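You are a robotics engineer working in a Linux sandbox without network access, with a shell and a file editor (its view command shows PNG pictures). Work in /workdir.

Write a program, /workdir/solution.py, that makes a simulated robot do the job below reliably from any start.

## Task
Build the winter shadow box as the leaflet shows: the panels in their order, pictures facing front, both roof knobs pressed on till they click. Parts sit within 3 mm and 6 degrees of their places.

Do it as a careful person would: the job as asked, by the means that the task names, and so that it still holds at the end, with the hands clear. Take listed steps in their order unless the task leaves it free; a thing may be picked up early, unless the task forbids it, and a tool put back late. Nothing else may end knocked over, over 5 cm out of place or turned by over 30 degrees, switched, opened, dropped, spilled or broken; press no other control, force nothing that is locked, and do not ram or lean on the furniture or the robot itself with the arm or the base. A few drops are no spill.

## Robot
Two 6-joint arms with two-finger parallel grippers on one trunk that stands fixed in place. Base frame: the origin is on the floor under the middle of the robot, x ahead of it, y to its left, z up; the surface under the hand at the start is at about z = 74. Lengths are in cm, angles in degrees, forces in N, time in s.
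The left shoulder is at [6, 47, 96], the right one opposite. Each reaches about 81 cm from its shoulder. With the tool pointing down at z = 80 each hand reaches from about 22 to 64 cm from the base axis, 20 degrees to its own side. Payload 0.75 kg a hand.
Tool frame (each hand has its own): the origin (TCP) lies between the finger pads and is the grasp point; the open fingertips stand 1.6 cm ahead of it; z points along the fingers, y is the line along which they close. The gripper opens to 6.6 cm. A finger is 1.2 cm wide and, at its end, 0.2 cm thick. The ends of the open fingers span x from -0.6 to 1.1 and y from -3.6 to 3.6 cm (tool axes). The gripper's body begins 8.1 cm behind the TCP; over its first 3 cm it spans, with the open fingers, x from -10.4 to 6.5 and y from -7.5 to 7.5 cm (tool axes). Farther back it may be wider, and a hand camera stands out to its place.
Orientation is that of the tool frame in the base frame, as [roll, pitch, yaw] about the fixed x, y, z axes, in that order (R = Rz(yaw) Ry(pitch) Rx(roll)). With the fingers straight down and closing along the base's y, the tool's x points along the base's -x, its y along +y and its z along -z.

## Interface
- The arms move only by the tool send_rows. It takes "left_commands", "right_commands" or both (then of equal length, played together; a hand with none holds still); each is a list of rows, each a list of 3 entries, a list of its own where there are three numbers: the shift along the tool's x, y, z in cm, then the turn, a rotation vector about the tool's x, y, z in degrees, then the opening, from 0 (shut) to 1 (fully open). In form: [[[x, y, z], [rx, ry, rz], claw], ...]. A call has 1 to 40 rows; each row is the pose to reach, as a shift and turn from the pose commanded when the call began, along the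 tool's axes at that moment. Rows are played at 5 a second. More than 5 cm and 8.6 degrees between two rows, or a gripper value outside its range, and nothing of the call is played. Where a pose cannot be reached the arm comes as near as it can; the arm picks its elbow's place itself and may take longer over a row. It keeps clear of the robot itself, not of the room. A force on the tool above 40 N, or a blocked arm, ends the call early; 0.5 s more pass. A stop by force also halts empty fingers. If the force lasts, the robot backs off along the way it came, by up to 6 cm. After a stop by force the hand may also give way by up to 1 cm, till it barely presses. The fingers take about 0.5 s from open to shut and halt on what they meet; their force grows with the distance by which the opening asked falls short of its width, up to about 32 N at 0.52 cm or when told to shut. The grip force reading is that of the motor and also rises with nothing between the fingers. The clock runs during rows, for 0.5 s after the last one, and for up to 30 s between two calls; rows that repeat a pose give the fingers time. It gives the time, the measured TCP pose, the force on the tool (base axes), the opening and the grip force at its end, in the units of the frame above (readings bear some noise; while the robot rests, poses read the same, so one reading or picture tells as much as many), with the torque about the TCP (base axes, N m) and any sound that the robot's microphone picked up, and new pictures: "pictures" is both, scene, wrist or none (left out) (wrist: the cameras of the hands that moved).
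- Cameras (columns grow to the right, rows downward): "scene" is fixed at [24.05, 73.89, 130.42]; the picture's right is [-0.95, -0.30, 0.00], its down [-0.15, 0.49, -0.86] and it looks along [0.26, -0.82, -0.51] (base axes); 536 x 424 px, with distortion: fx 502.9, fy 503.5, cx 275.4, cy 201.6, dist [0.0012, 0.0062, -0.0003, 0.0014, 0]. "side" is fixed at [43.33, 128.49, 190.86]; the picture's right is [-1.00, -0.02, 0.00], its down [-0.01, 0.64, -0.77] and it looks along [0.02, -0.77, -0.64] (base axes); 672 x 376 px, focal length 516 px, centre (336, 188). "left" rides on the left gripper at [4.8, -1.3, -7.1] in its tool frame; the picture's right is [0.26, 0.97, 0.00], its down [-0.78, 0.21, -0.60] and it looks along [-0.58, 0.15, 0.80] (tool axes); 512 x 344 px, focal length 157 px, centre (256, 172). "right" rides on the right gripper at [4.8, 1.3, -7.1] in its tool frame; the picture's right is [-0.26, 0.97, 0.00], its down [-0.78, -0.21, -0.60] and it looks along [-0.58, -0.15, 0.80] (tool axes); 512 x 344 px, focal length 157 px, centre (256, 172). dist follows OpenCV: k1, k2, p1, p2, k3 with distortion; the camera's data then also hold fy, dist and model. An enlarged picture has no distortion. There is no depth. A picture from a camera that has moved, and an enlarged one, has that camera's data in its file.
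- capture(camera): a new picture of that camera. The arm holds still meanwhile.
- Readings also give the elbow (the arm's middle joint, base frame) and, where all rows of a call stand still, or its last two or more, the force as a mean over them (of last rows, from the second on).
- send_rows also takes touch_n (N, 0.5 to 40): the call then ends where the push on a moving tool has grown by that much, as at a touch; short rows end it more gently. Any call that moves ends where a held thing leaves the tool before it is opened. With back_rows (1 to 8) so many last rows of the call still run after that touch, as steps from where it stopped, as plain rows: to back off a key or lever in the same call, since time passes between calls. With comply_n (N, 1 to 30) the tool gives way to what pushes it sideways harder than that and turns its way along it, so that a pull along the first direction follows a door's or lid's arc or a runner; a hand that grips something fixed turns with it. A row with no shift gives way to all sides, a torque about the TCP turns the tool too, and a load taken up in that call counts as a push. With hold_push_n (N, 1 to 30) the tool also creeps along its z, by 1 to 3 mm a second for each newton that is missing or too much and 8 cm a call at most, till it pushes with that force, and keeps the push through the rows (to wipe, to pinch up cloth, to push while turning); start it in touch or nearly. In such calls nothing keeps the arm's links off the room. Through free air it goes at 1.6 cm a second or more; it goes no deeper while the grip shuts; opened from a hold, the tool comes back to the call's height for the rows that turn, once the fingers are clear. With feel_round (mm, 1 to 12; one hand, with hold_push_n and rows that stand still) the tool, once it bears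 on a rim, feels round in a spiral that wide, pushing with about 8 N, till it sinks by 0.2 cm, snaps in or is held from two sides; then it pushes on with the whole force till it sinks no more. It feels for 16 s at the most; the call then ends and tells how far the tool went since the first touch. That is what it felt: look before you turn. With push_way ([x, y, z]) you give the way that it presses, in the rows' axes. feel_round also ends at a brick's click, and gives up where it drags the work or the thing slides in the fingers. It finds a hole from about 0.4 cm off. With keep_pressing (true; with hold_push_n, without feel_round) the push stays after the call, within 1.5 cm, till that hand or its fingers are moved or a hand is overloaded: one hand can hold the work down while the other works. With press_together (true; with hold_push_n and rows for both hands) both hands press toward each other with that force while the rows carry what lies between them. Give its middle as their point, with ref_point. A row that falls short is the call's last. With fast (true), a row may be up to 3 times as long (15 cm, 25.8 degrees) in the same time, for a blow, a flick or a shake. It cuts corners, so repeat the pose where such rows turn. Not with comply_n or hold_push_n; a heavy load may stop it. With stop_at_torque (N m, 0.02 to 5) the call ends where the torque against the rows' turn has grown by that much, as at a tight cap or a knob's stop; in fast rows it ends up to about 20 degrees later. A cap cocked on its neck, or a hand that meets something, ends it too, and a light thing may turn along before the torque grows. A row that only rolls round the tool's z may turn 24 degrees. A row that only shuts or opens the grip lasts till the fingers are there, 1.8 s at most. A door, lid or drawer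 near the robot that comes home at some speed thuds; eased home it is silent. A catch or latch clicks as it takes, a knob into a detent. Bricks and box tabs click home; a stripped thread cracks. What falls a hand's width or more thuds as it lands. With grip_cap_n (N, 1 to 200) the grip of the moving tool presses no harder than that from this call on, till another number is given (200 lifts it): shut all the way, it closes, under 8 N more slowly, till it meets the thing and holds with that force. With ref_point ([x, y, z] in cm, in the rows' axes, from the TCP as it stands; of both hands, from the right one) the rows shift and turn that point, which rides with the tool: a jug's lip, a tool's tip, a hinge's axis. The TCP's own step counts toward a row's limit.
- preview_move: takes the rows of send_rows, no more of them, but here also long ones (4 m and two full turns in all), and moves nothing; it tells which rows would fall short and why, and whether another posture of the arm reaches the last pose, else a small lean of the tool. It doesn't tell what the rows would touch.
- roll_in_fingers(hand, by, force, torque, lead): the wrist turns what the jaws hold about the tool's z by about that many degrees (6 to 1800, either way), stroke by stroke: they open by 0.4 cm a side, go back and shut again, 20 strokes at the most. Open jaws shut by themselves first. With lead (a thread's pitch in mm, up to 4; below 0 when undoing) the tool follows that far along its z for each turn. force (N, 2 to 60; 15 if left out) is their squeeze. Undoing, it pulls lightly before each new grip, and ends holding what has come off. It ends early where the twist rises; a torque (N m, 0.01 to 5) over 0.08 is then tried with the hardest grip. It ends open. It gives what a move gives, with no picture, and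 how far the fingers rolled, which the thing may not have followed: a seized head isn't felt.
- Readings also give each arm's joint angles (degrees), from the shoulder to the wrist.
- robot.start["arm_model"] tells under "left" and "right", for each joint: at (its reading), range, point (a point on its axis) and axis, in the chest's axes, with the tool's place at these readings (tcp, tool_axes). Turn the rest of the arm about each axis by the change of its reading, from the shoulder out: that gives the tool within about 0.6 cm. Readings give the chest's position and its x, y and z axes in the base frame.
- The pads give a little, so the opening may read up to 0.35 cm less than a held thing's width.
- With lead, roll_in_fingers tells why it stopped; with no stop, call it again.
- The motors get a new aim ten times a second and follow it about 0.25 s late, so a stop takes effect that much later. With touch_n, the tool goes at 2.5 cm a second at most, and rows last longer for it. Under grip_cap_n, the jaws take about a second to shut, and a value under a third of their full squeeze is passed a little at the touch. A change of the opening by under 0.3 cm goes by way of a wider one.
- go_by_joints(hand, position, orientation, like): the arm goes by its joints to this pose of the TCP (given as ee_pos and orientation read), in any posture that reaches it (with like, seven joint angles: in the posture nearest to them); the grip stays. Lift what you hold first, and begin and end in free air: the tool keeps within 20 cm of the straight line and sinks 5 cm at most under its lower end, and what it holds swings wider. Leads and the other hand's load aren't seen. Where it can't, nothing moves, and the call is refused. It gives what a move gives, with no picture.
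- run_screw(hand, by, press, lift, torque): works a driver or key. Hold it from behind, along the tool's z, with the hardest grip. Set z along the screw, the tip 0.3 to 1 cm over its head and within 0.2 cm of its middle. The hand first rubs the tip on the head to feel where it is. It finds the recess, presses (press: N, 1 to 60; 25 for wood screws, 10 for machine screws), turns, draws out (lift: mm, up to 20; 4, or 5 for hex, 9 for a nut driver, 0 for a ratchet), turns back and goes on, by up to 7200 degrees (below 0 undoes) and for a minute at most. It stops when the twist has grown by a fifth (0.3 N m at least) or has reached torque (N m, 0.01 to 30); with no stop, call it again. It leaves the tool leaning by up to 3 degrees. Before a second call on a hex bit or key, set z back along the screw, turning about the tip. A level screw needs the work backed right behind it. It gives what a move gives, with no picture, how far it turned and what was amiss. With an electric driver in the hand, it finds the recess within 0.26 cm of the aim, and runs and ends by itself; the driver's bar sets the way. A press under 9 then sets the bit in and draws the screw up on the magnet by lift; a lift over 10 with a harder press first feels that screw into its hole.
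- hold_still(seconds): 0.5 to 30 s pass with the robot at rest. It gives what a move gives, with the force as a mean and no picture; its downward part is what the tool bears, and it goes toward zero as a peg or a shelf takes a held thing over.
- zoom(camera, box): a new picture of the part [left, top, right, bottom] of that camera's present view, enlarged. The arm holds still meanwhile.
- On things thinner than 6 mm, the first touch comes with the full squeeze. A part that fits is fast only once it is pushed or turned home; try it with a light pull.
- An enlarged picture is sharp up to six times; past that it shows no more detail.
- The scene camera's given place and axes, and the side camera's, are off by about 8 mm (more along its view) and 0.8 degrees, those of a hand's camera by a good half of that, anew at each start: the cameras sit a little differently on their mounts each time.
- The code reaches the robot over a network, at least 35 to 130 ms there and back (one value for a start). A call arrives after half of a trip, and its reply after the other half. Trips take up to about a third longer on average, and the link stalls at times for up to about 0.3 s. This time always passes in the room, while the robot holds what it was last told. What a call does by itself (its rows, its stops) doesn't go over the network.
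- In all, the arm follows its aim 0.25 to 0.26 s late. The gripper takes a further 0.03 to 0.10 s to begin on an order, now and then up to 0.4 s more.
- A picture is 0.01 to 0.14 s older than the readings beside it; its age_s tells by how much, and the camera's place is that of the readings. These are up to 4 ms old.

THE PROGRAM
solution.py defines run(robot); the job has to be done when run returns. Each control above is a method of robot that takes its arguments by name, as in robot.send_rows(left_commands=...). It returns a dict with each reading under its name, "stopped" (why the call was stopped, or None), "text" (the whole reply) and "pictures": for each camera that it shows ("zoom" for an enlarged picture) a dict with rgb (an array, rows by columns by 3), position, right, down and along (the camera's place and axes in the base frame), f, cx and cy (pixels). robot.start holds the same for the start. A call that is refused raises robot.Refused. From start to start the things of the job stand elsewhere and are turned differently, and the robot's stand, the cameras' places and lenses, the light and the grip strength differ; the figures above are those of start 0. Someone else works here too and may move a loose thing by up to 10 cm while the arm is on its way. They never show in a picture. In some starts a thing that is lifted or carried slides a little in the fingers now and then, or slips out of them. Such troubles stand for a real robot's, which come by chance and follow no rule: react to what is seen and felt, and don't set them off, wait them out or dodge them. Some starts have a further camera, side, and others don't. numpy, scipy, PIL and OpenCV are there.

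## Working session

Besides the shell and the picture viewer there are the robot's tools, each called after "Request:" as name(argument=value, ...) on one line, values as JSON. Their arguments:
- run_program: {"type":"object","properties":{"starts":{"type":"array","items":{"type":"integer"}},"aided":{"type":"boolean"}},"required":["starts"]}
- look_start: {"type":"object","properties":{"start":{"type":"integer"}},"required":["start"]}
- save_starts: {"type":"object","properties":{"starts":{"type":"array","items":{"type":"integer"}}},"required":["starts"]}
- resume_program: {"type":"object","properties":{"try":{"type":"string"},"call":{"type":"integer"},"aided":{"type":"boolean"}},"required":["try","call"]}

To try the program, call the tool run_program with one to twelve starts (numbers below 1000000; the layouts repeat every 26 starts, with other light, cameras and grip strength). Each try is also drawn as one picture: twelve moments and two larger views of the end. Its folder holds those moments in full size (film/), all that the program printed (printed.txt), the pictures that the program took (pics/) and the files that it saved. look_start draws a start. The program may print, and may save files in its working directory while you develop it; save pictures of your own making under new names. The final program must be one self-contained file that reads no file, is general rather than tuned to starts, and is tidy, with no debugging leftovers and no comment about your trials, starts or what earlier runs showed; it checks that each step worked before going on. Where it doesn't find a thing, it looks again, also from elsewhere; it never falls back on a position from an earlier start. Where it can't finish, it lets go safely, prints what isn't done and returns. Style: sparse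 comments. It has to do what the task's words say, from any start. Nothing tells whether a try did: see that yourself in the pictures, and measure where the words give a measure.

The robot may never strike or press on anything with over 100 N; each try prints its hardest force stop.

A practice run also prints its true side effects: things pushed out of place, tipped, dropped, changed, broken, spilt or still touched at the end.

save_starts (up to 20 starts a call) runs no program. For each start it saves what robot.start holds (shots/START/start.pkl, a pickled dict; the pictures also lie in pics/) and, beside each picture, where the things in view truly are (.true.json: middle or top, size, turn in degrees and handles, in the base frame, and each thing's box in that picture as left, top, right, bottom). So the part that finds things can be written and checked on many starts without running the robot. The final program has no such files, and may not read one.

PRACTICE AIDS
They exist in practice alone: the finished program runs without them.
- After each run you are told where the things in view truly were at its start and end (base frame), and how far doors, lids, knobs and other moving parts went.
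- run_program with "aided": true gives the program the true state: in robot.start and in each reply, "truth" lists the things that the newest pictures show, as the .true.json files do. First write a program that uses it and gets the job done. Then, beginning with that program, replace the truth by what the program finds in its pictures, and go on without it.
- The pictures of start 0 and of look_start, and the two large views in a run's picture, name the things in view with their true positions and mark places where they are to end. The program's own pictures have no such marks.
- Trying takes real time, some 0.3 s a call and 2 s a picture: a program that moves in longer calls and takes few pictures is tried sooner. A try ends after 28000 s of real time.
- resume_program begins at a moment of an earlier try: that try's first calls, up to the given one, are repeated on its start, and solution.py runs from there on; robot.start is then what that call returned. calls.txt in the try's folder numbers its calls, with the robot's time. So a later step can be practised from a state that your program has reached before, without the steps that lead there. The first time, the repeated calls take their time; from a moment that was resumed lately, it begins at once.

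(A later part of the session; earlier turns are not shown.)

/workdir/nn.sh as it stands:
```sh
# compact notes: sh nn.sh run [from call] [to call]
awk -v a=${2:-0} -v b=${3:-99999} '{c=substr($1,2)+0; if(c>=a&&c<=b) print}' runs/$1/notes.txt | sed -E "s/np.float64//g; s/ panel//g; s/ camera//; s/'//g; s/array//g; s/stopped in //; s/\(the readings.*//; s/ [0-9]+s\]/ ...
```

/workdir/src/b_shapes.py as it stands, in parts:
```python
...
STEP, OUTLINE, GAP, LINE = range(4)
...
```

Request:
run_program(starts=[200,201,202,204,206,207], aided=true)

```text
start 200: the program ran to its end; ended at 1350 s after 660 calls; force stops 0; side effects: none; picture: runs/022_start200/film.png
truly, at the start (base frame, cm): grooved frame middle [37.2, -6.1, 81.1], turned 82.0 degrees; arch panel middle [59.7, 15.2, 79.6], turned -90.0 degrees; snowman panel middle [66.3, -19.2, 79.6], turned -90.0 degrees; fir panel middle [45.5, 15.2, 79.6], turned -90.0 degrees; cottage panel middle [52.5, -19.2, 79.6], turned -90.0 degrees; tower panel middle [66.5, 15.2, 79.6], turned -90.0 degrees; mountain panel middle [59.5, -19.2, 79.6], turned -90.0 degrees; sky panel middle [52.3, 15.2, 79.6], turned -90.0 degrees; roof board middle [70.8, -34.9, 75.7], turned 169.0 degrees; battery tea light middle [58.9, 30.4, 76.4], turned 16.0 degrees; battery tea light middle [50.4, 37.8, 76.2], turned 138.0 degrees; roof knob middle [45.0, -21.0, 75.6], turned 90.0 degrees; roof knob middle [45.0, -29.0, 75.6], turned 90.0 degrees; slotted kit board middle [55.5, -2.0, 75.1], turned -90.0 degrees
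truly, at the end (base frame, cm): grooved frame middle [29.9, -0.3, 80.7], turned -90.0 degrees; arch panel middle [21.9, -0.3, 80.8], turned 90.0 degrees; snowman panel middle [35.7, 5.8, 81.0], turned -98.0 degrees; fir panel middle [25.5, -0.4, 80.8], turned -89.0 degrees; cottage panel middle [27.3, -0.4, 80.8], turned -90.0 degrees; tower panel middle [29.1, -0.3, 80.8], turned -90.0 degrees; mountain panel middle [30.9, -0.4, 80.8], turned -90.0 degrees; sky panel middle [32.7, -0.4, 80.8], turned -90.0 degrees; roof board middle [27.3, -0.4, 87.0], turned -90.0 degrees; battery tea light middle [36.3, -4.3, 77.6], turned -89.0 degrees; battery tea light middle [48.3, 17.3, 76.4], turned 136.0 degrees; roof knob middle [27.3, -7.4, 87.4], turned 169.0 degrees; roof knob middle [27.3, 6.8, 87.4], turned 35.0 degrees
FAILED tea light 1 the tea light cannot be reached
FAILED snowman panel the fingers have missed the snowman panel
cpu 298 wall 2025

start 201: the program ran to its end; ended at 1178 s after 630 calls; force stops 0; side effects: none; picture: runs/022_start201/film.png
truly, at the start (base frame, cm): grooved frame middle [38.8, -4.6, 81.1], turned -71.0 degrees; arch panel middle [59.7, 15.2, 79.6], turned -90.0 degrees; snowman panel middle [66.3, -19.2, 79.6], turned -90.0 degrees; fir panel middle [45.5, 15.2, 79.6], turned -90.0 degrees; cottage panel middle [52.5, -19.2, 79.6], turned -90.0 degrees; tower panel middle [66.5, 15.2, 79.6], turned -90.0 degrees; mountain panel middle [59.5, -19.2, 79.6], turned -90.0 degrees; sky panel middle [52.3, 15.2, 79.6], turned -90.0 degrees; roof board middle [70.3, -37.3, 75.7], turned -3.0 degrees; battery tea light middle [39.2, 13.4, 76.2], turned -145.0 degrees; battery tea light middle [37.6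, 26.6, 75.8], turned 57.0 degrees; roof knob middle [44.2, -20.0, 75.6], turned 39.0 degrees; roof knob middle [45.0, -29.0, 75.6], turned 90.0 degrees; slotted kit board middle [55.5, -2.0, 75.1], turned -90.0 degrees
truly, at the end (base frame, cm): grooved frame middle [30.2, -0.1, 80.7], turned -88.0 degrees; arch panel middle [22.2, -0.2, 80.8], turned -89.0 degrees; snowman panel middle [24.0, -0.4, 80.8], turned -88.0 degrees; fir panel middle [25.8, -0.2, 80.8], turned -88.0 degrees; cottage panel middle [27.7, -0.2, 80.8], turned -88.0 degrees; tower panel middle [29.4, -0.2, 80.8], turned -88.0 degrees; mountain panel middle [31.2, -0.1, 80.8], turned -88.0 degrees; sky panel middle [33.0, -0.1, 80.8], turned -88.0 degrees; roof board middle [27.6, -0.2, 87.0], turned 92.0 degrees; battery tea light middle [36.8, -4.0, 77.6], turned 109.0 degrees; battery tea light middle [36.6, 4.0, 77.6], turned -171.0 degrees; roof knob middle [27.5, 6.9, 87.4], turned -95.0 degrees; roof knob middle [27.8, -7.3, 87.4], turned -47.0 degrees
cpu 200 wall 1710

start 202: the program ran to its end; ended at 970 s after 520 calls; force stops 0; side effects: shadow arch is still touched; picture: runs/022_start202/film.png
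truly, at the start (base frame, cm): grooved frame middle [57.1, -2.0, 81.3], turned -90.0 degrees; arch panel middle [59.7, 15.2, 79.6], turned -90.0 degrees; snowman panel middle [66.3, -19.2, 79.6], turned -90.0 degrees; fir panel middle [45.5, 15.2, 79.6], turned -90.0 degrees; cottage panel middle [52.5, -19.2, 79.6], turned -90.0 degrees; tower panel middle [66.5, 15.2, 79.6], turned -90.0 degrees; mountain panel middle [59.5, -19.2, 79.6], turned -90.0 degrees; sky panel middle [52.3, 15.2, 79.6], turned -90.0 degrees; roof board middle [63.2, -40.3, 75.7], turned 115.0 degrees; battery tea light middle [37.1, 12.8, 75.8], turned 172.0 degrees; battery tea light middle [45.6, 37.5, 76.3], turned 174.0 degrees; roof knob middle [45.0, -21.0, 75.6], turned 90.0 degrees; roof knob middle [45.0, -29.0, 75.6], turned 90.0 degrees; slotted kit board middle [55.5, -2.0, 75.1], turned -90.0 degrees
truly, at the end (base frame, cm): grooved frame middle [29.5, 0.5, 80.7], turned -90.0 degrees; arch panel middle [18.2, 2.4, 79.0], turned -90.0 degrees; snowman panel middle [23.3, 0.5, 80.8], turned -90.0 degrees; fir panel middle [25.1, 0.4, 80.8], turned -89.0 degrees; cottage panel middle [26.9, 0.4, 80.8], turned -89.0 degrees; tower panel middle [28.7, 0.4, 80.8], turned -89.0 degrees; mountain panel middle [30.5, 0.4, 80.8], turned -90.0 degrees; sky panel middle [32.3, 0.4, 80.8], turned -89.0 degrees; roof board middle [26.9, 0.5, 87.0], turned -90.0 degrees; battery tea light middle [36.0, -3.5, 77.6], turned 154.0 degrees; battery tea light middle [36.0, 4.5, 77.6], turned 130.0 degrees; roof knob middle [27.0, -6.6, 87.4], turned -29.0 degrees; roof knob middle [30.1, 1.4, 87.4], turned -4.0 degrees
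FAILED arch panel the arch panel cannot be reached
FAILED knob 1 the knob cannot be reached
cpu 153 wall 1473

start 204: the program ran to its end; ended at 1063 s after 557 calls; force stops 0; side effects: none; picture: runs/022_start204/film.png
truly, at the start (base frame, cm): grooved frame middle [37.6, -5.9, 81.1], turned 1.0 degrees; arch panel middle [59.7, 15.2, 79.6], turned -90.0 degrees; snowman panel middle [66.3, -19.2, 79.6], turned -90.0 degrees; fir panel middle [45.5, 15.2, 79.6], turned -90.0 degrees; cottage panel middle [52.5, -19.2, 79.6], turned -90.0 degrees; tower panel middle [66.5, 15.2, 79.6], turned -90.0 degrees; mountain panel middle [59.5, -19.2, 79.6], turned -90.0 degrees; sky panel middle [52.3, 15.2, 79.6], turned -90.0 degrees; roof board middle [63.6, -41.7, 75.7], turned -166.0 degrees; battery tea light middle [44.3, 28.6, 76.4], turned -42.0 degrees; battery tea light middle [65.3, 34.6, 76.4], turned -171.0 degrees; roof knob middle [45.0, -21.0, 75.6], turned 90.0 degrees; roof knob middle [45.0, -29.0, 75.6], turned 90.0 degrees; slotted kit board middle [55.5, -2.0, 75.1], turned -90.0 degrees
truly, at the end (base frame, cm): grooved frame middle [30.2, 0.0, 80.7], turned -91.0 degrees; arch panel middle [22.2, 0.1, 80.8], turned -91.0 degrees; snowman panel middle [24.0, 0.1, 80.8], turned -90.0 degrees; fir panel middle [25.8, 0.1, 80.8], turned -91.0 degrees; cottage panel middle [27.6, 0.1, 80.8], turned -91.0 degrees; tower panel middle [29.4, 0.1, 80.8], turned -91.0 degrees; mountain panel middle [31.2, 0.1, 80.8], turned -91.0 degrees; sky panel middle [33.0, 0.1, 80.8], turned -91.0 degrees; roof board middle [27.6, 0.1, 87.0], turned -91.0 degrees; battery tea light middle [36.7, 3.9, 77.6], turned -72.0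 degrees; battery tea light middle [46.6, 7.8, 75.9], turned -23.0 degrees; roof knob middle [27.7, 7.2, 87.4], turned -14.0 degrees; roof knob middle [27.5, -7.0, 87.4], turned -50.0 degrees
FAILED tea light 2 the tea light cannot be gripped as planned
cpu 193 wall 1587

start 206: the program ran to its end; ended at 2267 s after 1025 calls; force stops 8, the hardest at 40 N; side effects: none; picture: runs/022_start206/film.png
truly, at the start (base frame, cm): grooved frame middle [37.7, -7.5, 81.1], turned -14.0 degrees; arch panel middle [59.8, 11.3, 79.6], turned -90.0 degrees; snowman panel middle [66.4, -23.1, 79.6], turned -90.0 degrees; fir panel middle [45.5, 11.2, 79.6], turned -90.0 degrees; cottage panel middle [52.6, -23.2, 79.6], turned -90.0 degrees; tower panel middle [66.5, 11.3, 79.6], turned -90.0 degrees; mountain panel middle [59.6, -23.1, 79.6], turned -90.0 degrees; sky panel middle [52.3, 11.2, 79.6], turned -90.0 degrees; roof board middle [62.6, -47.6, 75.6], turned -171.0 degrees; battery tea light middle [39.2, 15.6, 76.2], turned 109.0 degrees; battery tea light middle [58.3, 32.1, 76.4], turned 149.0 degrees; roof knob middle [45.1, -25.0, 75.6], turned 90.0 degrees; roof knob middle [45.1, -33.0, 75.6], turned 90.0 degrees; slotted kit board middle [55.6, -6.0, 75.1], turned -90.0 degrees
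truly, at the end (base frame, cm): grooved frame middle [30.9, -0.1, 80.7], turned -89.0 degrees; arch panel middle [34.7, 47.7, 74.1], turned 135.0 degrees; snowman panel middle [49.5, -5.8, 74.7], turned -99.0 degrees; fir panel middle [26.5, -0.1, 80.8], turned -89.0 degrees; cottage panel middle [28.3, -0.2, 80.8], turned -89.0 degrees; tower panel middle [66.3, 10.3, 76.3], turned -83.0 degrees; mountain panel middle [31.9, 0.0, 80.8], turned -89.0 degrees; sky panel middle [33.6, -0.1, 80.8], turned -89.0 degrees; roof board middle [28.3, -0.2, 87.0], turned -89.0 degrees; battery tea light middle [28.4, 25.8, 75.8], turned -118.0 degrees; battery tea light middle [18.4, -8.6, 75.8], turned 153.0 degrees; roof knob middle [45.4, -24.9, 75.6], turned 90.0 degrees; roof knob middle [44.0, -26.6, 75.6], turned 68.0 degrees
FAILED tea light 1 the tea light is not to be seen at the frame
FAILED tea light 2 the tea light is not to be found
FAILED tower panel the tower panel cannot be reached
FAILED snowman panel the snowman panel cannot be reached
FAILED arch panel the left arm cannot reach
FAILED knob 1 the knob cannot be reached
FAILED knob 2 the knob cannot be reached
cpu 635 wall 3560

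start 207: the program ran to its end; ended at 2285 s after 1221 calls; force stops 0; side effects: none; picture: runs/022_start207/film.png
truly, at the start (base frame, cm): grooved frame middle [47.8, -8.0, 81.3], turned 87.0 degrees; arch panel middle [59.9, 9.4, 79.6], turned -90.0 degrees; snowman panel middle [66.5, -25.0, 79.6], turned -90.0 degrees; fir panel middle [45.7, 9.4, 79.6], turned -90.0 degrees; cottage panel middle [52.7, -25.0, 79.6], turned -90.0 degrees; tower panel middle [66.7, 9.4, 79.6], turned -90.0 degrees; mountain panel middle [59.7, -25.0, 79.6], turned -90.0 degrees; sky panel middle [52.5, 9.4, 79.6], turned -90.0 degrees; roof board middle [69.9, -44.5, 75.7], turned 78.0 degrees; battery tea light middle [43.5, 25.9, 76.4], turned -114.0 degrees; battery tea light middle [57.7, 19.4, 76.4], turned -173.0 degrees; roof knob middle [44.8, -28.2, 75.6], turned -105.0 degrees; roof knob middle [45.2, -34.8, 75.6], turned 90.0 degrees; folded blue t-shirt middle [59.7, 65.0, 77.1], turned -89.0 degrees; folded blue t-shirt middle [60.7, 65.4, 75.0], turned -91.0 degrees; slotted kit board middle [55.7, -7.8, 75.1], turned -90.0 degrees
truly, at the end (base frame, cm): grooved frame middle [30.2, -0.5, 80.7], turned -90.0 degrees; arch panel middle [22.2, -0.4, 80.8], turned -90.0 degrees; snowman panel middle [24.8, -0.7, 86.0], turned -65.0 degrees; fir panel middle [25.8, -0.6, 80.8], turned -90.0 degrees; cottage panel middle [27.6, -0.5, 80.8], turned -90.0 degrees; tower panel middle [29.4, -0.4, 82.3], turned -90.0 degrees; mountain panel middle [31.2, -0.4, 82.3], turned -90.0 degrees; sky panel middle [32.9, -0.4, 80.8], turned -90.0 degrees; roof board middle [24.5, 2.5, 88.2], turned 94.0 degrees; battery tea light middle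 [36.7, 3.6, 77.6], turned 41.0 degrees; battery tea light middle [47.0, 17.2, 76.4], turned -105.0 degrees; roof knob middle [44.8, -28.2, 75.6], turned -105.0 degrees; roof knob middle [45.2, -34.8, 75.6], turned 90.0 degrees
FAILED tea light 2 the tea light cannot be reached
FAILED snowman panel the fingers have missed the snowman panel
FAILED roof the roof does not go down into its place
cpu 233 wall 5419
```

```bash
cd /workdir && cat > dr.sh <<'E'
# drops and what followed: sh dr.sh RUN
for d in runs/$1_*; do r=$(basename $d); echo "== $r"; W=400 sh nn.sh $r | awk '/ DROP /{if(s)print s; s=$2" "$3" "$4":"; next} s&&/ spotted /{s=s" spot"; next} s&&/ found /{s=s" found"} s&&/ hand over /{s=s" pass"} s&&/TROUBLE/&&!/slipped/{x=$0; sub(/.*TROUBLE (the )?/,"",x); sub(/^(tea light|knob|roof|[a-z]+) /,"",x); s=s" ["substr(x,1,22)"]"} s&&/ placed /{s=s" placed"} s&&/FAILED/{s=s" FAILED"} s&&/ STEP /{print s; s=""} END{if(s)print s}' ; done
E
sed -i 's/s=$2" "$3" "$4":"/s=$1" "$3":"/' dr.sh; sh dr.sh 022
```

```text
== 022_start200
76 tea: spot found [cannot be reached] [cannot be reached] [cannot be reached] [cannot be reached] FAILED
134 sky: spot placed
187 mountain: spot pass placed
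359 snowman: [is not to be found] spot [have missed the snowma] [have missed the snowma] [have missed the snowma] FAILED
439 arch: spot pass placed
548 knob: spot placed
607 knob: spot [is not where it was] spot placed
== 022_start201
87 tea: spot placed
315 cottage: spot [have missed the cottag] [is not where it was] spot placed
387 fir: spot placed
551 knob: spot placed
== 022_start202
41 tea: spot
330 snowman: spot pass placed
397 arch: spot [cannot be reached] [cannot be reached] [cannot be reached] [cannot be reached] FAILED
417 roof: spot placed
476 knob: spot [cannot be reached] [cannot be reached] [cannot be reached] [cannot be reached] FAILED
== 022_start204
108 tea: found [is not where it was] found [cannot be gripped as p] [is not where it was] found [cannot be gripped as p] FAILED
167 sky: spot placed
402 arch: spot placed
== 022_start206
79 tea: found found found found [is not to be seen at t] found found found found [is not to be seen at t] found [does not go down into ] [is not to be seen at t] FAILED
616 sky: spot placed
711 tower: spot [cannot be reached] [cannot be reached] [cannot be reached] [cannot be reached] FAILED
732 cottage: spot pass placed
795 fir: spot [have missed the fir] pass placed
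893 snowman: spot [arm cannot reach] [cannot be reached] [cannot be reached] [cannot be reached] FAILED
927 arch: spot [arm cannot reach] [arm cannot reach] [arm cannot reach] [arm cannot reach] FAILED
1012 knob: spot [cannot be reached] [cannot be reached] [cannot be reached] [cannot be reached] FAILED
== 022_start207
68 tea: spot placed
124 tea: spot [cannot be reached] [cannot be reached] [cannot be reached] [cannot be reached] FAILED
246 cottage: spot placed
299 fir: spot placed
359 snowman: spot [have missed the snowma] [have missed the snowma] [have missed the snowma] [have missed the snowma] FAILED
```

```bash
cd /workdir && W=170 sh nn.sh 022_start200 359 400 | grep -v -E "support" | head -60; ls runs/022_start200/o03[6-9]*.jpg | xargs -n1 basename | tr '\n' ' '
```

```text
 359 DROP snowman 17 20 29.95 .8 90.05 
 359 TROUBLE the snowman has slipped from the fingers
 365 look left {board .89 frame .76 sky .42 mountain .72 tower .67 cottage .84 fir .71 tea light .85 knob .89} MISSED tea light 
 367 look left {board .84 frame .78 sky .62 mountain .74 tower .93 cottage .88 fir .84 tea light .88} 
 368 tumble snowman 43.82 -16.94 82.08 -.06 -.51 .86 .7 .37 .43 .2 12
 368 tumble snowman 39.3 -17.92 79.31 -.28 .18 .94 .61 .1 .1 -.9 -43
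 368 tumble snowman 45.49 -20.49 79.68 -.25 -.03 .97 .66 .0 14
 368 tumble snowman 38.99 19.83 80.06 -.25 -.6 .76 .72 .11 -1.7 -1
 368 tumble snowman 44.02 -17.66 81.95 -.11 -.37 .92 .69 .34 .39 .1 11
 368 tumble snowman 38.88 14.94 80.47 -.27 .47 .84 .68 .13 -.9 0
 371 look right {board .93 frame .75 sky .46 mountain .79 tower .76 cottage .96 fir .82 arch .81 tea light .79} 
 372 tumble snowman 39.1 -11.98 80.41 -.28 -.14 .95 .74 .13 .62 .73 .5 51
 372 tumble snowman 39.22 -15.84 80.08 -.28 -.05 .96 .72 .12 .61 .8 .6 48
 372 tumble snowman 39.42 8.33 79.41 -.24 -.14 .96 .66 .15 .5 -.5 -8
 372 tumble snowman 38.35 8.7 81.38 -.32 .21 .92 .35 .26 .61 .8 -9
 372 tumble snowman 39.13 3.73 79.95 -.23 -.65 .73 .61 .11 .52 .47 -2.0 -10
 372 tumble snowman 38.24 10.96 82.35 -.27 -.21 .94 .66 .13 .53 .7 -10
 375 look left {board .86 frame .72 sky .77 mountain .69 tower .75 cottage .77 fir .74 tea light .89 knob .93} 
 376 tumble snowman 39.22 -12.88 79.33 -.32 .23 .92 .59 .62 .72 -1.0 58
 376 tumble snowman 38.54 -16.5 80.53 -.27 -.66 .7 .49 .65 .64 -1.2 11
 376 tumble snowman 38.96 -14.17 79.42 -.35 .22 .91 .47 .73 .65 -.8 43
 376 tumble snowman 39.22 6.65 78.5 -.33 -.07 .94 .32 .59 .73 .56 -1.0 12
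 376 tumble snowman 39.19 5.52 78.95 -.35 -.17 .92 .38 .64 .73 .59 -1.1 10
 376 tumble snowman 38.33 1.65 81.48 -.32 -.46 .83 .63 .64 .66 .2 0
 379 look right {board .92 frame .74 sky .62 mountain .95 tower .87 cottage .9 fir .89 tea light .65} 
 380 tumble snowman 38.93 -15.36 79.82 -.32 -.03 .95 .69 .63 .28 .22 .6 -18
 380 tumble snowman 38.85 -10.23 79.21 -.34 .04 .94 .53 .61 .39 .29 -.1 -25
 380 tumble snowman 38.6 -8.47 80.51 -.26 -.62 .74 .6 .66 .19 .13 -1.3 -25
 380 tumble snowman 38.54 -5.94 79.89 -.34 -.24 .91 .58 .72 .29 .2 -.5 -6
 380 tumble snowman 38.82 -1.95 79.03 -.35 -.03 .94 .64 .73 .52 .18 -.2 16
 380 tumble snowman 38.8 1.97 79.25 -.35 -.03 .94 .58 .68 .62 .1 26
 381 TROUBLE the snowman is not to be found
 383 look left {board .9 frame .77 mountain .76 tower .82 cottage .95 fir .64 tea light .87 knob .89} MISSED tea light sky 
 385 look left {board .85 frame .78 sky .61 mountain .75 tower .92 cottage .86 fir .75 tea light .88} 
 386 tumble snowman 39.13 -15.57 79.75 -.28 -.05 .96 .74 .12 .1 .3 -38
 386 tumble snowman 43.82 -16.62 82.24 -.06 -.52 .85 .67 .46 .48 .4 14
 386 tumble snowman 45.05 -18.01 79.11 -.29 .08 .95 .65 .39 -1.0 12
 386 tumble snowman 39.6 16.99 81.83 -.08 -.12 .99 .58 .42 2.4 9
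 386 tumble snowman 44.16 -18.33 83.19 -.19 -.23 .95 .68 .26 .34 1.2 8
 386 tumble snowman 40.08 18.19 80.72 .07 -.39 -.92 .54 .09 -.5 1
 389 look right {board .92 frame .67 sky .5 mountain .8 tower .78 cottage .93 fir .85 arch .88 tea light .72} 
 390 tumble snowman 38.95 -18.49 78.85 -.3 -.26 .92 .65 .09 .74 .41 -1.7 -11
 390 tumble snowman 38.85 -11.08 79.06 -.3 .05 .95 .67 .13 .82 .53 -.2 -6
 390 tumble snowman 38.82 -21.1 79.36 -.31 -.08 .95 .66 .09 .67 .38 -.1 -6
 390 tumble snowman 38.85 16.14 79.68 -.31 .24 .92 .37 .17 .68 -.7 -13
 390 tumble snowman 38.58 -16.87 79.89 -.3 -.02 .95 .68 .12 .69 .45 1.3 -11
 390 tumble snowman 38.83 -20.88 81.23 -.28 .15 .95 .7 .09 .64 .75 1.3 32
 393 look left {board .85 frame .71 sky .73 mountain .68 tower .8 cottage .72 fir .73 tea light .88 knob .9} 
 394 tumble snowman 39.8 -18.4 77.95 -.31 .26 .92 .6 .62 .7 -2.5 47
 394 tumble snowman 39.27 -16.69 79.26 -.31 .23 .92 .47 .63 .7 -1.1 48
 394 tumble snowman 38.84 -15.49 80.35 -.29 .43 .86 .73 .66 .68 -.8 58
 394 tumble snowman 37.99 -8.36 81.99 -.34 -.37 .87 .6 .66 .63 .9 14
 394 tumble snowman 38.87 6.39 79.69 -.31 .14 .94 .68 .71 -.2 -2
 394 tumble snowman 39.16 4.89 78.92 -.31 -.17 .93 .58 .73 -1.1 17
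 394 spotted snowman -.29 .43 .86 | 38.8 -15.5 80.4 -100 T 35.5 5.7 81.1 -96.0 22 
 394 choose snowman right .1 .82 -0. 10.64 -.26 0. -.97 0 57. -52. 84. -27. 60. 166. 
 397 look right {board .91 frame .91 roof .84 sky .7 snowman .66 knob .88} 
 399 look right {board .87 frame .86 roof .66 sky .43 snowman .63} 
o0365.jpg o0367.jpg o0368.jpg o0371.jpg o0372.jpg o0375.jpg o0376.jpg o0379.jpg o0380.jpg o0383.jpg o0385.jpg o0386.jpg o0389.jpg o0390.jpg o0393.jpg o0394.jpg o0397.jpg o0399.jpg 
```

```bash
cd /workdir && cat v/pic.py; python3 v/pic.py 022_start200 /tmp/p.png 0.8 365 367 371 375 379 397
```

```text
# python3 v/pic.py RUN out scale call...   raw pictures of calls
import pickle,sys,cv2,numpy as np
L=pickle.load(open(f'/workdir/runs/{sys.argv[1]}/log.pkl','rb')); s=float(sys.argv[3]); ims=[]
for c in sys.argv[4:]:
    d=L[int(c)][2]; p=list(d['pictures'].values())[0]; im=cv2.imdecode(p['rgb'],1)[...,::-1]
    im=cv2.resize(np.ascontiguousarray(im),None,fx=s,fy=s,interpolation=cv2.INTER_CUBIC); cv2.putText(im,c,(4,14),0,.5,(0,0,255),2); ims.append(im)
n=max(1,int(1900//ims[0].shape[1])); ims+=[ims[0]*0]*(-len(ims)%min(n,len(ims)))
cv2.imwrite(sys.argv[2],np.vstack([np.hstack(ims[i:i+n]) for i in range(0,len(ims),n)]))
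```

View /tmp/p.png

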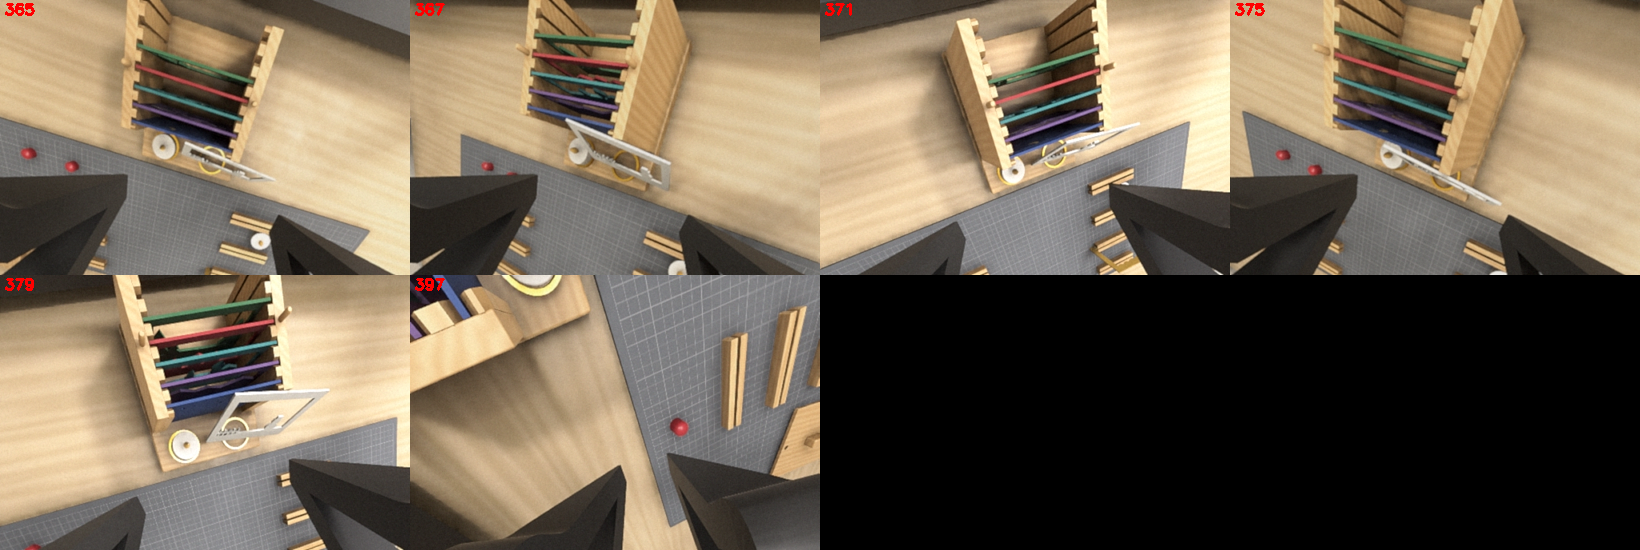

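```bash
cd /workdir && W=150 sh nn.sh 022_start207 359 385 | grep -E "spotted|choose|gap|reach|look" | head -9; echo; W=150 sh nn.sh 022_start204 108 135 | grep -v -E "cand|  fit" | head -24 | cut -c1-130; echo;  W=150 sh nn.sh 022_start206 79 100 | grep -v -E "cand" | head -10| cut -c1-130; W=150 sh nn.sh 022_start206 700 1025 | grep -E "spotted|choose|rise" | cut -c1-130
```

```text
 363 look right {board .96 frame .79 sky .89 mountain .93 tower .64 cottage .43 fir .48 tea light .67} MISSED snowman 
 365 look right {board .8 frame .71 mountain .65 tower .62 cottage .43 tea light .76} MISSED sky fir 
 367 look right {board .9 frame .71 sky .56 mountain .78 tower .81 cottage .5 fir .4 tea light .88} 
 368 spotted snowman -.28 -.18 .94 | 38.6 -2.9 81.9 -86 T 27.3 -.5 88.3 -84.0 32 
 368 choose snowman left .3 -1.16 0. 10.38 .5 -0. -.87 0 -60. -43. 66. 8. 41. -153. 
 371 look left {board .94 frame .81 sky .81 mountain .77 cottage .55 fir .83 snowman .49 tea light .79} MISSED tower 
 373 look left {board .89 frame .79 sky .88 mountain .86 tower .4 fir .54 snowman .5 tea light .84} MISSED cottage 
 375 reach snowman .07 -.04 .01 
 377 gap .0 -4.04 6.81 2.49 26.0

 108 DROP tea light 33 50 49.24 7.68 89. 
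 108 TROUBLE the tea light has slipped from the fingers
 113 look left {board .86 roof .58 mountain .75 tower .83 cottage .85 fir .83 snowman .91 arch .87 knob .92} MISSED sky frame 
 116 look left {board .8 roof .61 mountain .78 tower .9 cottage .92 fir .85 snowman .85 arch .75} MISSED sky 
 117 tumble tea light 67.56 11.55 81.1 .65 .02 .76 .87 -.7 9
 117 tumble tea light 66.15 -8.9 83.32 .96 .24 -.13 .46 .66 1.4 0
 117 tumble tea light 67.33 -10.68 83.37 .94 .35 .04 .39 -.0 1
 117 tumble tea light 66. -8.7 83.73 .72 .65 .26 .37 .55 .8 2
 117 tumble tea light 67.93 10.82 78.98 -.27 -.23 -.94 -.0 0
 117 tumble tea light 67.57 10.87 79.29 -.37 -.35 -.86 -.1 0
 120 look left {board .83 roof .65 mountain .82 tower .9 cottage .89 fir .81 snowman .91 arch .88} MISSED sky 
 120 fit tea light 46.2 7.1 0. 33. .59 8.9 
 120 fit tea light 75.9 16.7 0. 15. .36 -.8 
 120 fit tea light 79.8 -.1 0. 18. .24 -4.2 
 120 fit tea light 76.2 4.4 0. 18. .31 -2.2 
 120 fit tea light 76.5 9.5 0. 17. .41 .3 
 120 fit tea light 76.5 5.6 0. 18. .32 -5.6 
 123 look left {board .86 frame .92 roof .63 mountain .72 tower .89 cottage .78 fir .75 snowman .85 arch .91} MISSED sky 
 123 fit tea light 46.2 6.8 0. 21. .65 7.1 
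 123 fit tea light 75.9 16.7 0. 11. .43 -.2 
 123 fit tea light 79.8 .2 0. 14. .18 -4.8 
 123 fit tea light 76.2 4.4 0. 15. .52 -3.3 
 123 fit tea light 76.5 5.6 0. 15. .34 -7.0 
 123 fit tea light 45.6 5.9 0. 23. .47 1.7 

 79 DROP tea light 25 30 36.83 .14 91.06 
 79 TROUBLE the tea light has slipped from the fingers
 84 look left {frame .87} MISSED knob tea light roof 
 87 look right {tea light .57 knob .94} MISSED frame 
 88 tumble tea light 41.21 17.12 77.19 -.17 -.05 .98 .93 .17 .1 -.7 -11
 88 tumble tea light 41.42 17.07 76.9 -.04 .06 1. .84 .25 .17 -.7 -20
 88 tumble tea light 41.25 17.04 76.91 -.19 -0. .98 .92 .19 .16 -.7 -20
 88 tumble tea light 40.91 17.06 76.3 -.08 .05 1. .88 .13 .09 -.7 -10
 88 tumble tea light 40.22 17.77 77.71 -.72 .28 .64 .54 .43 .28 -.7 -14
 88 tumble tea light 41.27 17.08 76.87 -.19 -.01 .98 .89 .17 .18 -.7 -9
 708 rise 1.8 .07 .12 1.48 3.1 -2. -6.9 .13
 720 spotted tower -.99 -.13 -.02 | 67.1 9.9 76.4 -83 T 66.3 10.3 76.3 -83.0 90 
 720 choose tower None
 720 choose tower None
 720 choose tower None
 720 choose tower None
 721 choose cottage right .1 2.76 -0. 10.12 -.57 0. -.82 0 11. -42. 73. 42. 58. 84. 
 730 rise 3.2 -.09 -.07 3.29 -1. 0. -9. .13
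 740 spotted cottage -1. .1 0. | 39.8 -12.9 75.6 -96 T 39.5 -12.7 75.6 -95.0 90 
 740 choose cottage right 13.0 -.42 1.95 9.4 0. -1. -0. 0 48. -46. 89. 8. 41. -38. 
 749 rise 13.1 -.2 -.11 13.01 -1.2 -2.1 -8.9 1.09
 784 choose fir left .4 -2.76 0. 10.12 .57 -0. -.82 0 -29. -46. 80. -42. 49. -89. 
 793 rise 3.2 .03 -.07 3.04 1.2 -1.1 -7. .13
 803 spotted fir -.95 -.23 .2 | 39.9 8.2 76.1 -76 T 39.5 8.3 76.0 -75.0 78 
 803 choose fir left 14.9 -5.8 1.95 7.42 0. -1. -0. 0 -44. -41. 79. -11. 60. 130. 
 813 choose fir left 14.9 -5.8 1.95 7.42 0. -1. -0. 0 -43. -41. 79. -11. 59. 130. 
 823 rise 13.1 .14 -.05 1.27 -.6 0. 2.2 .0
 827 choose fir left 14.5 -3.64 1.95 9.4 .14 -.99 -0. 0 -46. -45. 88. -18. 41. -135. 
 838 rise 12.9 -.1 .07 12.97 -.5 -.1 -7.6 1.09
 876 choose snowman right 6.0 6.7 -.23 8.93 -.68 .19 -.71 -16 4. -24. 46. 51. 59. 90. 
 890 rise 1.8 .09 -.19 1.58 -3.1 1.1 -7.9 .16
 902 spotted snowman -.56 .27 .78 | 69.4 -4.1 79.9 -99 T 49.6 -5.8 74.7 -99.0 90 
 902 choose snowman right 4.3 7.03 -0. 10.03 -.71 0. -.71 0 30. -24. 41. 21. 31. 100. 
 910 choose snowman None
 910 choose snowman None
 910 choose snowman None
 911 choose arch left 5.5 -6.71 -.17 8.93 .69 .15 -.71 12 -17. -25. 47. -47. 60. -96. 
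 924 rise 2.2 .02 -.05 2.17 -.5 .3 -7.8 .18
 941 spotted arch -.49 .53 .7 | 28.2 -.7 87.9 -105 T 27.8 -.5 87.8 -104.0 46 
 941 choose arch left 7.0 .01 -0. 10.85 -.26 0. -.97 0 -78. -62. 93. 45. 44. 164. 
 960 choose roof right 1.1 -.82 0. 2.49 .26 -0. -.97 0 -3. -32. 65. 10. 43. 166. 
 969 rise 3.2 .02 -.08 3.08 1. .7 -9.1 1.51
 1000 choose knob right 2.3 .04 -0. 2.39 -.28 0. -.96 0 17. -39. 78. 6. 66. -162. 
 1010 rise 2.6 -.04 0. 2.66 -2.4 -.5 -7.9 1.69
 1024 spotted knob .02 .02 1. | 44. -27. 75.7 56 T 44.0 -26.6 75.6 68.0 0 
 1024 choose knob None
 1024 choose knob None
 1024 choose knob None
 1024 choose knob None
 1024 choose knob None
 1024 choose knob None
 1024 choose knob None
 1024 choose knob None
 1025 choose knob None
 1025 choose knob None
 1025 choose knob None
 1025 choose knob None
 1025 choose knob None
 1025 choose knob None
 1025 choose knob None
 1025 choose knob None
 1025 choose knob None
 1025 choose knob None
```

```bash
cd /workdir && W=140 sh nn.sh 022_start206 55 79 | tail -14; W=140 sh nn.sh 022_start206 941 960 | grep -v -E "support|tumble" | head -12; python3 v/pic.py 022_start204 /tmp/p0.png 0.9 113 116 123 ; python3 v/pic.py 022_start206 /tmp/p1.png 0.9 84 87 91; python3 -c "
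import cv2,numpy as np; cv2.imwrite('/tmp/p.png',np.vstack([cv2.imread('/tmp/p%d.png'%i) for i in (0,1)]))"
```

```text
 69 fit board 56.4 45.2 -87. 135. .16 22.4 
 69 fit board 61.2 -5.2 -102. 181. .28 19.3 
 69 fit board 58.34 -3.76 -86.8 182. .83 435.5 
 69 found board | 58.3 -3.8 75.6 -87 T 55.6 -6.0 75.1 -90.0 0 
 69 look left {board .82 sky .81 mountain .7 tower .86 cottage .78 fir .92 snowman .74 arch .91 tea light .84} 
 69 choose tea light left 2.7 -0. -.19 2.46 -0. -.14 -.99 0 -15. -27. 52. -4. 65. 81. 
 71 look left {tea light .93} MISSED board 
 73 look left {tea light .92} MISSED board 
 75 reach tea light .13 -0. .05 
 76 gap 3.51 -14.93 3.35 3.64 33.4
 77 rise 2.4 .08 .04 2.38 .4 -.6 -8.1 3.51
 78 SOUND heard thud
 79 DROP tea light 25 30 36.83 .14 91.06 
 79 TROUBLE the tea light has slipped from the fingers
 941 spotted arch -.49 .53 .7 | 28.2 -.7 87.9 -105 T 27.8 -.5 87.8 -104.0 46 
 941 choose arch left 7.0 .01 -0. 10.85 -.26 0. -.97 0 -78. -62. 93. 45. 44. 164. 
 944 look left {board .91 frame .83 sky .85 mountain .96 tower .77 fir .71 snowman .58 arch .9} 
 946 look left {board .86 frame .85 sky .88 mountain .94 tower .84 fir .73 snowman .49 arch .9} 
 948 reach arch .03 -.02 .02 
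 950 gap .21 -2.93 12.13 .83 32.8
 950 TROUBLE the left arm cannot reach
 950 TROUBLE the left arm cannot reach
 950 TROUBLE the left arm cannot reach
 950 TROUBLE the left arm cannot reach
 950 FAILED arch the left arm cannot reach
 953 look left {arch .96 tea light .67} 
```

View /tmp/p.png

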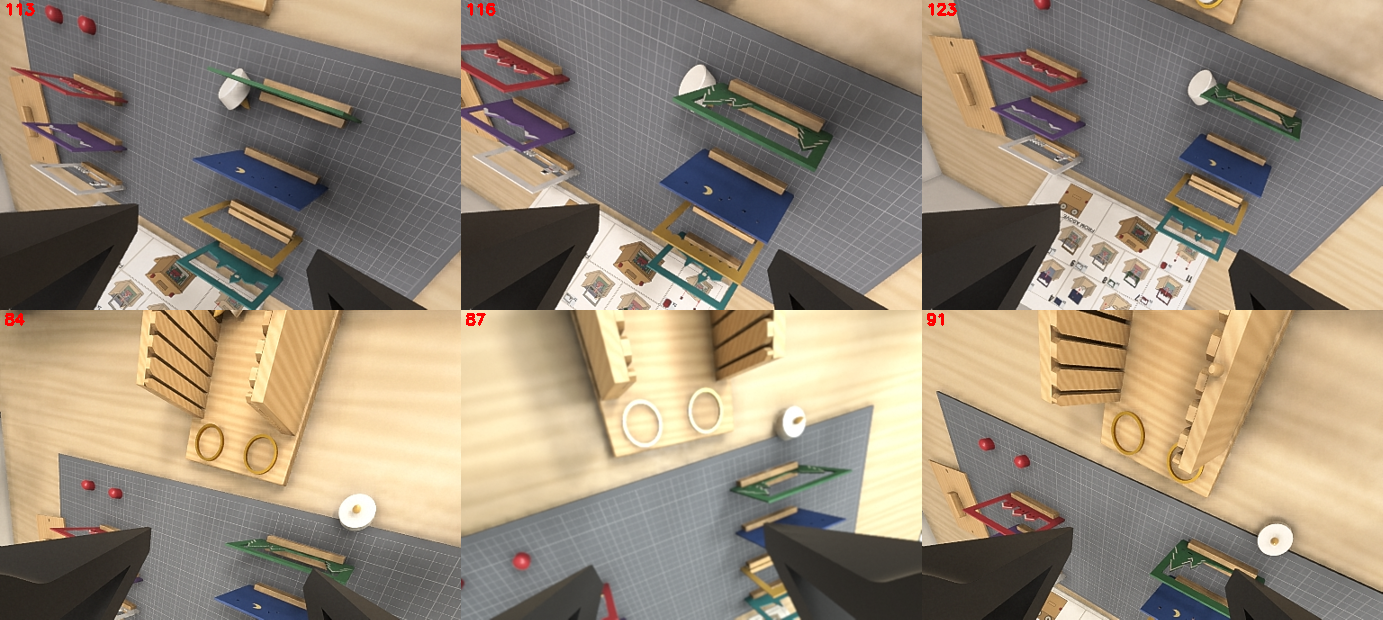

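```bash
cd /workdir && W=175 sh nn.sh 022_start206 0 69 | grep -v -E " cand | fit |CHECK|carried" | cut -c1-175
```

```text
 0 STEP finding the parts
 4 fingers left dict_values .9612287504103847 5.37 -1.39 -7.61 
 7 fingers left dict_values .940126110943739 5.38 -1.39 -7.62 
 11 fingers right dict_values .9265534120122852 4.9 1.72 -7.13 
 14 fingers right dict_values .9722503167298174 4.91 1.71 -7.13 
 16 found board | 59.4 -3.9 75.5 -85 T 55.6 -6.0 75.1 -90.0 0 
 16 look left {board .73} 
 16 slots 44. 44. 44. 39. 0. 6. 13. 4 0 6 2 3 1 5 .98 .93 1. 1. 0. 1. 1. .03 .03 .01 .02 0. .03 .06 
 16 found tea light | 41.2 16.1 76.2 0 T 39.2 15.6 76.2 109.0 13 
 16 found tea light | 58.9 34.3 76.3 0 T 58.3 32.1 76.4 149.0 0 
 18 look right {} MISSED board 
 18 slots 57. 60. 63. 61. 44. 50. 57. 4 0 6 2 1 3 5 .77 .85 .84 .84 .36 .02 .91 .17 .07 .12 .11 .36 .16 .05 
 18 found knob | 44.4 -24.1 75. 0 T 45.1 -25.0 75.6 90.0 0 
 18 found knob | 43.8 -32.2 75. 0 T 45.1 -33.0 75.6 90.0 0 
 20 look left {board .75 tea light .89} 
 20 slots 101. 104. 107. 105. 88. 94. 101. 4 0 6 2 3 1 5 .86 .91 .91 .9 .51 .55 .95 .1 .05 .07 .07 .22 .4 .04 
 22 look right {arch .8} MISSED cottage mountain knob tea light fir snowman tower sky board 
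 22 found knob | 44.6 -24.9 75.6 0 T 45.1 -25.0 75.6 90.0 0 
 24 look left {board .8 sky .8 cottage .85 fir .81 arch .93 tea light .95} MISSED knob 
 24 ends 252.70 40.8 -6.40 344 184.65 39.36 -11.39 524 
 24 found frame | 40.9 -6.4 81.2 -10 T 37.7 -7.5 81.1 -14.0 3 
 26 look right {sky .51} MISSED mountain cottage fir tea light frame board 
 26 found tea light | 40. 19.5 76.3 0 T 39.2 15.6 76.2 109.0 13 
 26 found knob | 44.7 -24.5 75.4 0 T 45.1 -25.0 75.6 90.0 0 
 28 look left {board .89 sky .94 tower .93 fir .92 snowman .85 arch .92} 
 28 found tea light | 59. 34.7 76.4 0 T 58.3 32.1 76.4 149.0 0 
 30 look right {tower .67} MISSED cottage mountain arch board snowman frame 
 30 found roof | 61.5 -46.9 75.4 9 T 62.6 -47.6 75.6 -171.0 3 
 33 look left {board .77 frame .85 roof .46 sky .78 mountain .92 tower .96 cottage .84 fir .92 snowman .82 arch .8 tea light .88} MISSED tea light 
 35 look left {board .83 frame .61 sky .91 tower .95 cottage .85 fir .85 arch .9} MISSED knob tea light 
 38 look right {roof .64 arch .62 knob .9} MISSED sky mountain tower frame snowman cottage board 
 40 look right {} MISSED sky mountain knob knob board fir cottage tea light snowman frame 
 40 STEP room for the frame
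 40 frame way 3.9 3.31 3.18 3.18 3.16 2.73 2.7 2.72 3.84 3.81 3.8 
 40 STEP room for the frame
 40 frame way 3.9 3.31 3.18 3.18 3.16 2.73 2.7 2.72 3.84 3.81 3.8 
 40 STEP the frames place
 40 frame way 3.9 3.31 3.18 3.18 3.16 2.73 2.7 2.72 3.84 3.81 3.8 
 40 choose frame left .5 -6.8 -1.44 9.18 -0. -.5 -.87 0 -59. -34. 59. -26. 47. -119. 
 40 carry 10 31. -0. -90
 43 look left {frame .86} MISSED knob 
 45 look left {frame .86} 
 47 reach frame .02 -.1 .09 
 48 gap 1.77 .16 1.03 5.59 33.3
 60 look left {frame .86} 
 60 frame | 31.2 -.2 81. -90 T 28.6 -1.1 80.7 -93.0 0 
 60 STEP tea light 1
 69 found board | 58.3 -3.8 75.6 -87 T 55.6 -6.0 75.1 -90.0 0 
 69 look left {board .82 sky .81 mountain .7 tower .86 cottage .78 fir .92 snowman .74 arch .91 tea light .84} 
 69 choose tea light left 2.7 -0. -.19 2.46 -0. -.14 -.99 0 -15. -27. 52. -4. 65. 81. 
```

```bash
cd /workdir && W=150 sh nn.sh 021_start206 0 40 | grep -v -E " cand | fit |CHECK|carried|slots" | head -20; W=150 sh nn.sh 022_start206 16 16 | grep "fit board";  W=150 sh nn.sh 021_start206 16 16 | grep "fit board"; python3 - <<'E'
import cv2,numpy as np
ims=[cv2.imread('/workdir/runs/%s_start206/o%04d.jpg'%(r,c)) for r,c in (('022',16),('022',18),('021',16),('021',18))]
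print([i.shape for i in ims]); cv2.imwrite('/tmp/p.png',np.vstack([np.hstack(ims[:2]),np.hstack(ims[2:])]))
E
```

```text
 4 fingers left dict_values .9616471157568302 5.37 -1.39 -7.61 
 7 fingers left dict_values .9353655572377396 5.38 -1.39 -7.62 
 11 fingers right dict_values .9237534899510597 4.9 1.72 -7.13 
 14 fingers right dict_values .9721395510765783 4.91 1.71 -7.13 
 16 found board | 55.6 -6.6 75.6 -90 T 55.6 -6.0 75.1 -90.0 0 
 16 look left {board .73} 
 16 found tea light | 39.5 15. 76.3 0 T 39.2 15.6 76.2 109.0 13 
 16 found tea light | 58.9 31.4 76.3 0 T 58.3 32.1 76.4 149.0 0 
 18 look right {board .66} 
 18 found knob | 44.3 -33.5 75.8 0 T 45.1 -33.0 75.6 90.0 0 
 18 found knob | 44.5 -25.4 75.8 0 T 45.1 -25.0 75.6 90.0 0 
 20 look left {board .77 sky .82 mountain .77 tower .97 cottage .81 fir .93 snowman .83 arch .89 tea light .91} 
 22 look right {board .72 sky .63 mountain .6 tower .86 cottage .89 fir .7 snowman .74 arch .71 tea light .68 knob .86} 
 24 look left {board .8 sky .74 tower .96 cottage .88 fir .64 arch .78 tea light .84} MISSED knob 
 24 ends 233.07 37.2 -7.60 336 158.13 35.08 -12.35 516 
 24 found frame | 37.5 -7.9 81.3 -15 T 37.7 -7.5 81.1 -14.0 3 
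 26 look right {board .89 frame .7 sky .68 mountain .59 cottage .82 fir .59 tea light .7} 
 26 found knob | 44.7 -25.4 75.7 0 T 45.1 -25.0 75.6 90.0 0 
 28 look left {board .95 sky .91 tower .92 arch .81 tea light .87} 
 30 look right {board .73 mountain .65 tower .93 cottage .93 snowman .79 arch .72} 
 16 fit board 54. -2.8 -93. 288. .73 362.9 
 16 fit board 63.6 -2.8 -81. 290. .74 368.8 
 16 fit board 56.4 33.2 -96. 401. .37 126.8 
 16 fit board 44.4 -5.2 -84. 237. .39 171.9 
 16 fit board 70.8 -29.2 -72. 125. .27 -4.6 
 16 fit board 58.8 -34. -87. 131. .17 11.8 
 16 fit board 54. -2.8 -93. 287. .73 365.4 
 16 fit board 63.6 -2.8 -81. 292. .73 359.4 
 16 fit board 70.8 -29.2 -72. 127. .27 -9.1 
 16 fit board 51.6 -31.6 -96. 232. .31 104.7 
 16 fit board 39.6 -2.8 -99. 272. .38 68.0 
 16 fit board 56.4 33.2 -93. 399. .37 134.5 
[(344, 512, 3), (344, 512, 3), (344, 512, 3), (344, 512, 3)]
```

```bash
cd /workdir && for d in runs/019_* runs/021_* runs/022_* runs/017_* runs/016_*; do r=$(basename $d); W=200 sh nn.sh $r 0 22 | awk -v r=$r '/found board/&&!a{a=1; printf "%s %.1f,%.1f,%d", substr(r,2,2)":"substr(r,10), $5-$10, $6-$11, $8-$13} /look right/&&!b{b=1; printf "%s; ", (/\{board/?"":" MISS")}'; done; echo
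```

```text
19:109 -3.0,-1.1,-3; 19:119 2.4,37.7,-106; 19:120 -5.3,37.3,-13; 19:125 -3.7,35.9,12; 19:127 2.5,38.5,-249; 19:135 -3.6,-1.4,-4; 19:141 -0.7,-0.6,-1; 19:142 0.3,0.3,0; 19:145 2.4,37.7,-106; 19:146 -5.2,37.2,-13; 19:153 2.4,38.6,-249; 19:83 -3.5,-1.6,-4; 21:135 -1.7,-0.7,-2; 21:145 2.4,37.7,-106; 21:200 -14.0,33.8,-257; 21:201 -14.6,35.1,-86; 21:202 -8.7,37.4,-207; 21:204 -8.3,39.6,77; 21:206 0.0,-0.6,0; 21:207 1.0,0.3,2; 21:208 3.5,38.0,-173; 21:210 -3.1,38.5,90; 21:211 -7.0,38.4,29; 21:212 -7.2,40.9,23; 22:200 -14.0,33.8,-257; 22:201 -14.6,35.1,-86; 22:202 -8.4,37.8,-206; 22:204 -8.3,39.6,77; 22:206 3.8,2.1,5 MISS; 22:207 1.1,0.3,3; 17:102 0.1,-0.5,0; 17:109 -3.0,-1.1,-3; 17:115 0.9,0.4,1; 17:116 1.2,0.9,2; 17:119 2.4,37.7,-106; 17:120 -2.9,39.1,-10; 17:125 -3.8,35.9,12; 17:127 2.5,38.5,-249; 17:73 -3.7,35.7,12; 17:81 -5.6,39.3,31; 17:83 -1.7,-0.7,-2; 17:89 0.9,0.4,1; 16:101 3.5,39.3,-247; 16:102 -0.3,-0.9,-1; 16:63 -0.6,-0.6,-1; 16:67 1.8,37.2,-107; 16:73 -3.6,35.7,12; 16:81 -6.6,38.7,29; 16:83 -3.5,-1.6,-4; 16:86 -10.9,40.3,-25; 16:89 1.0,0.4,1; 16:93 3.3,38.4,-105; 16:94 -5.3,37.3,-13; 16:97 -14.5,35.1,-86; 
```

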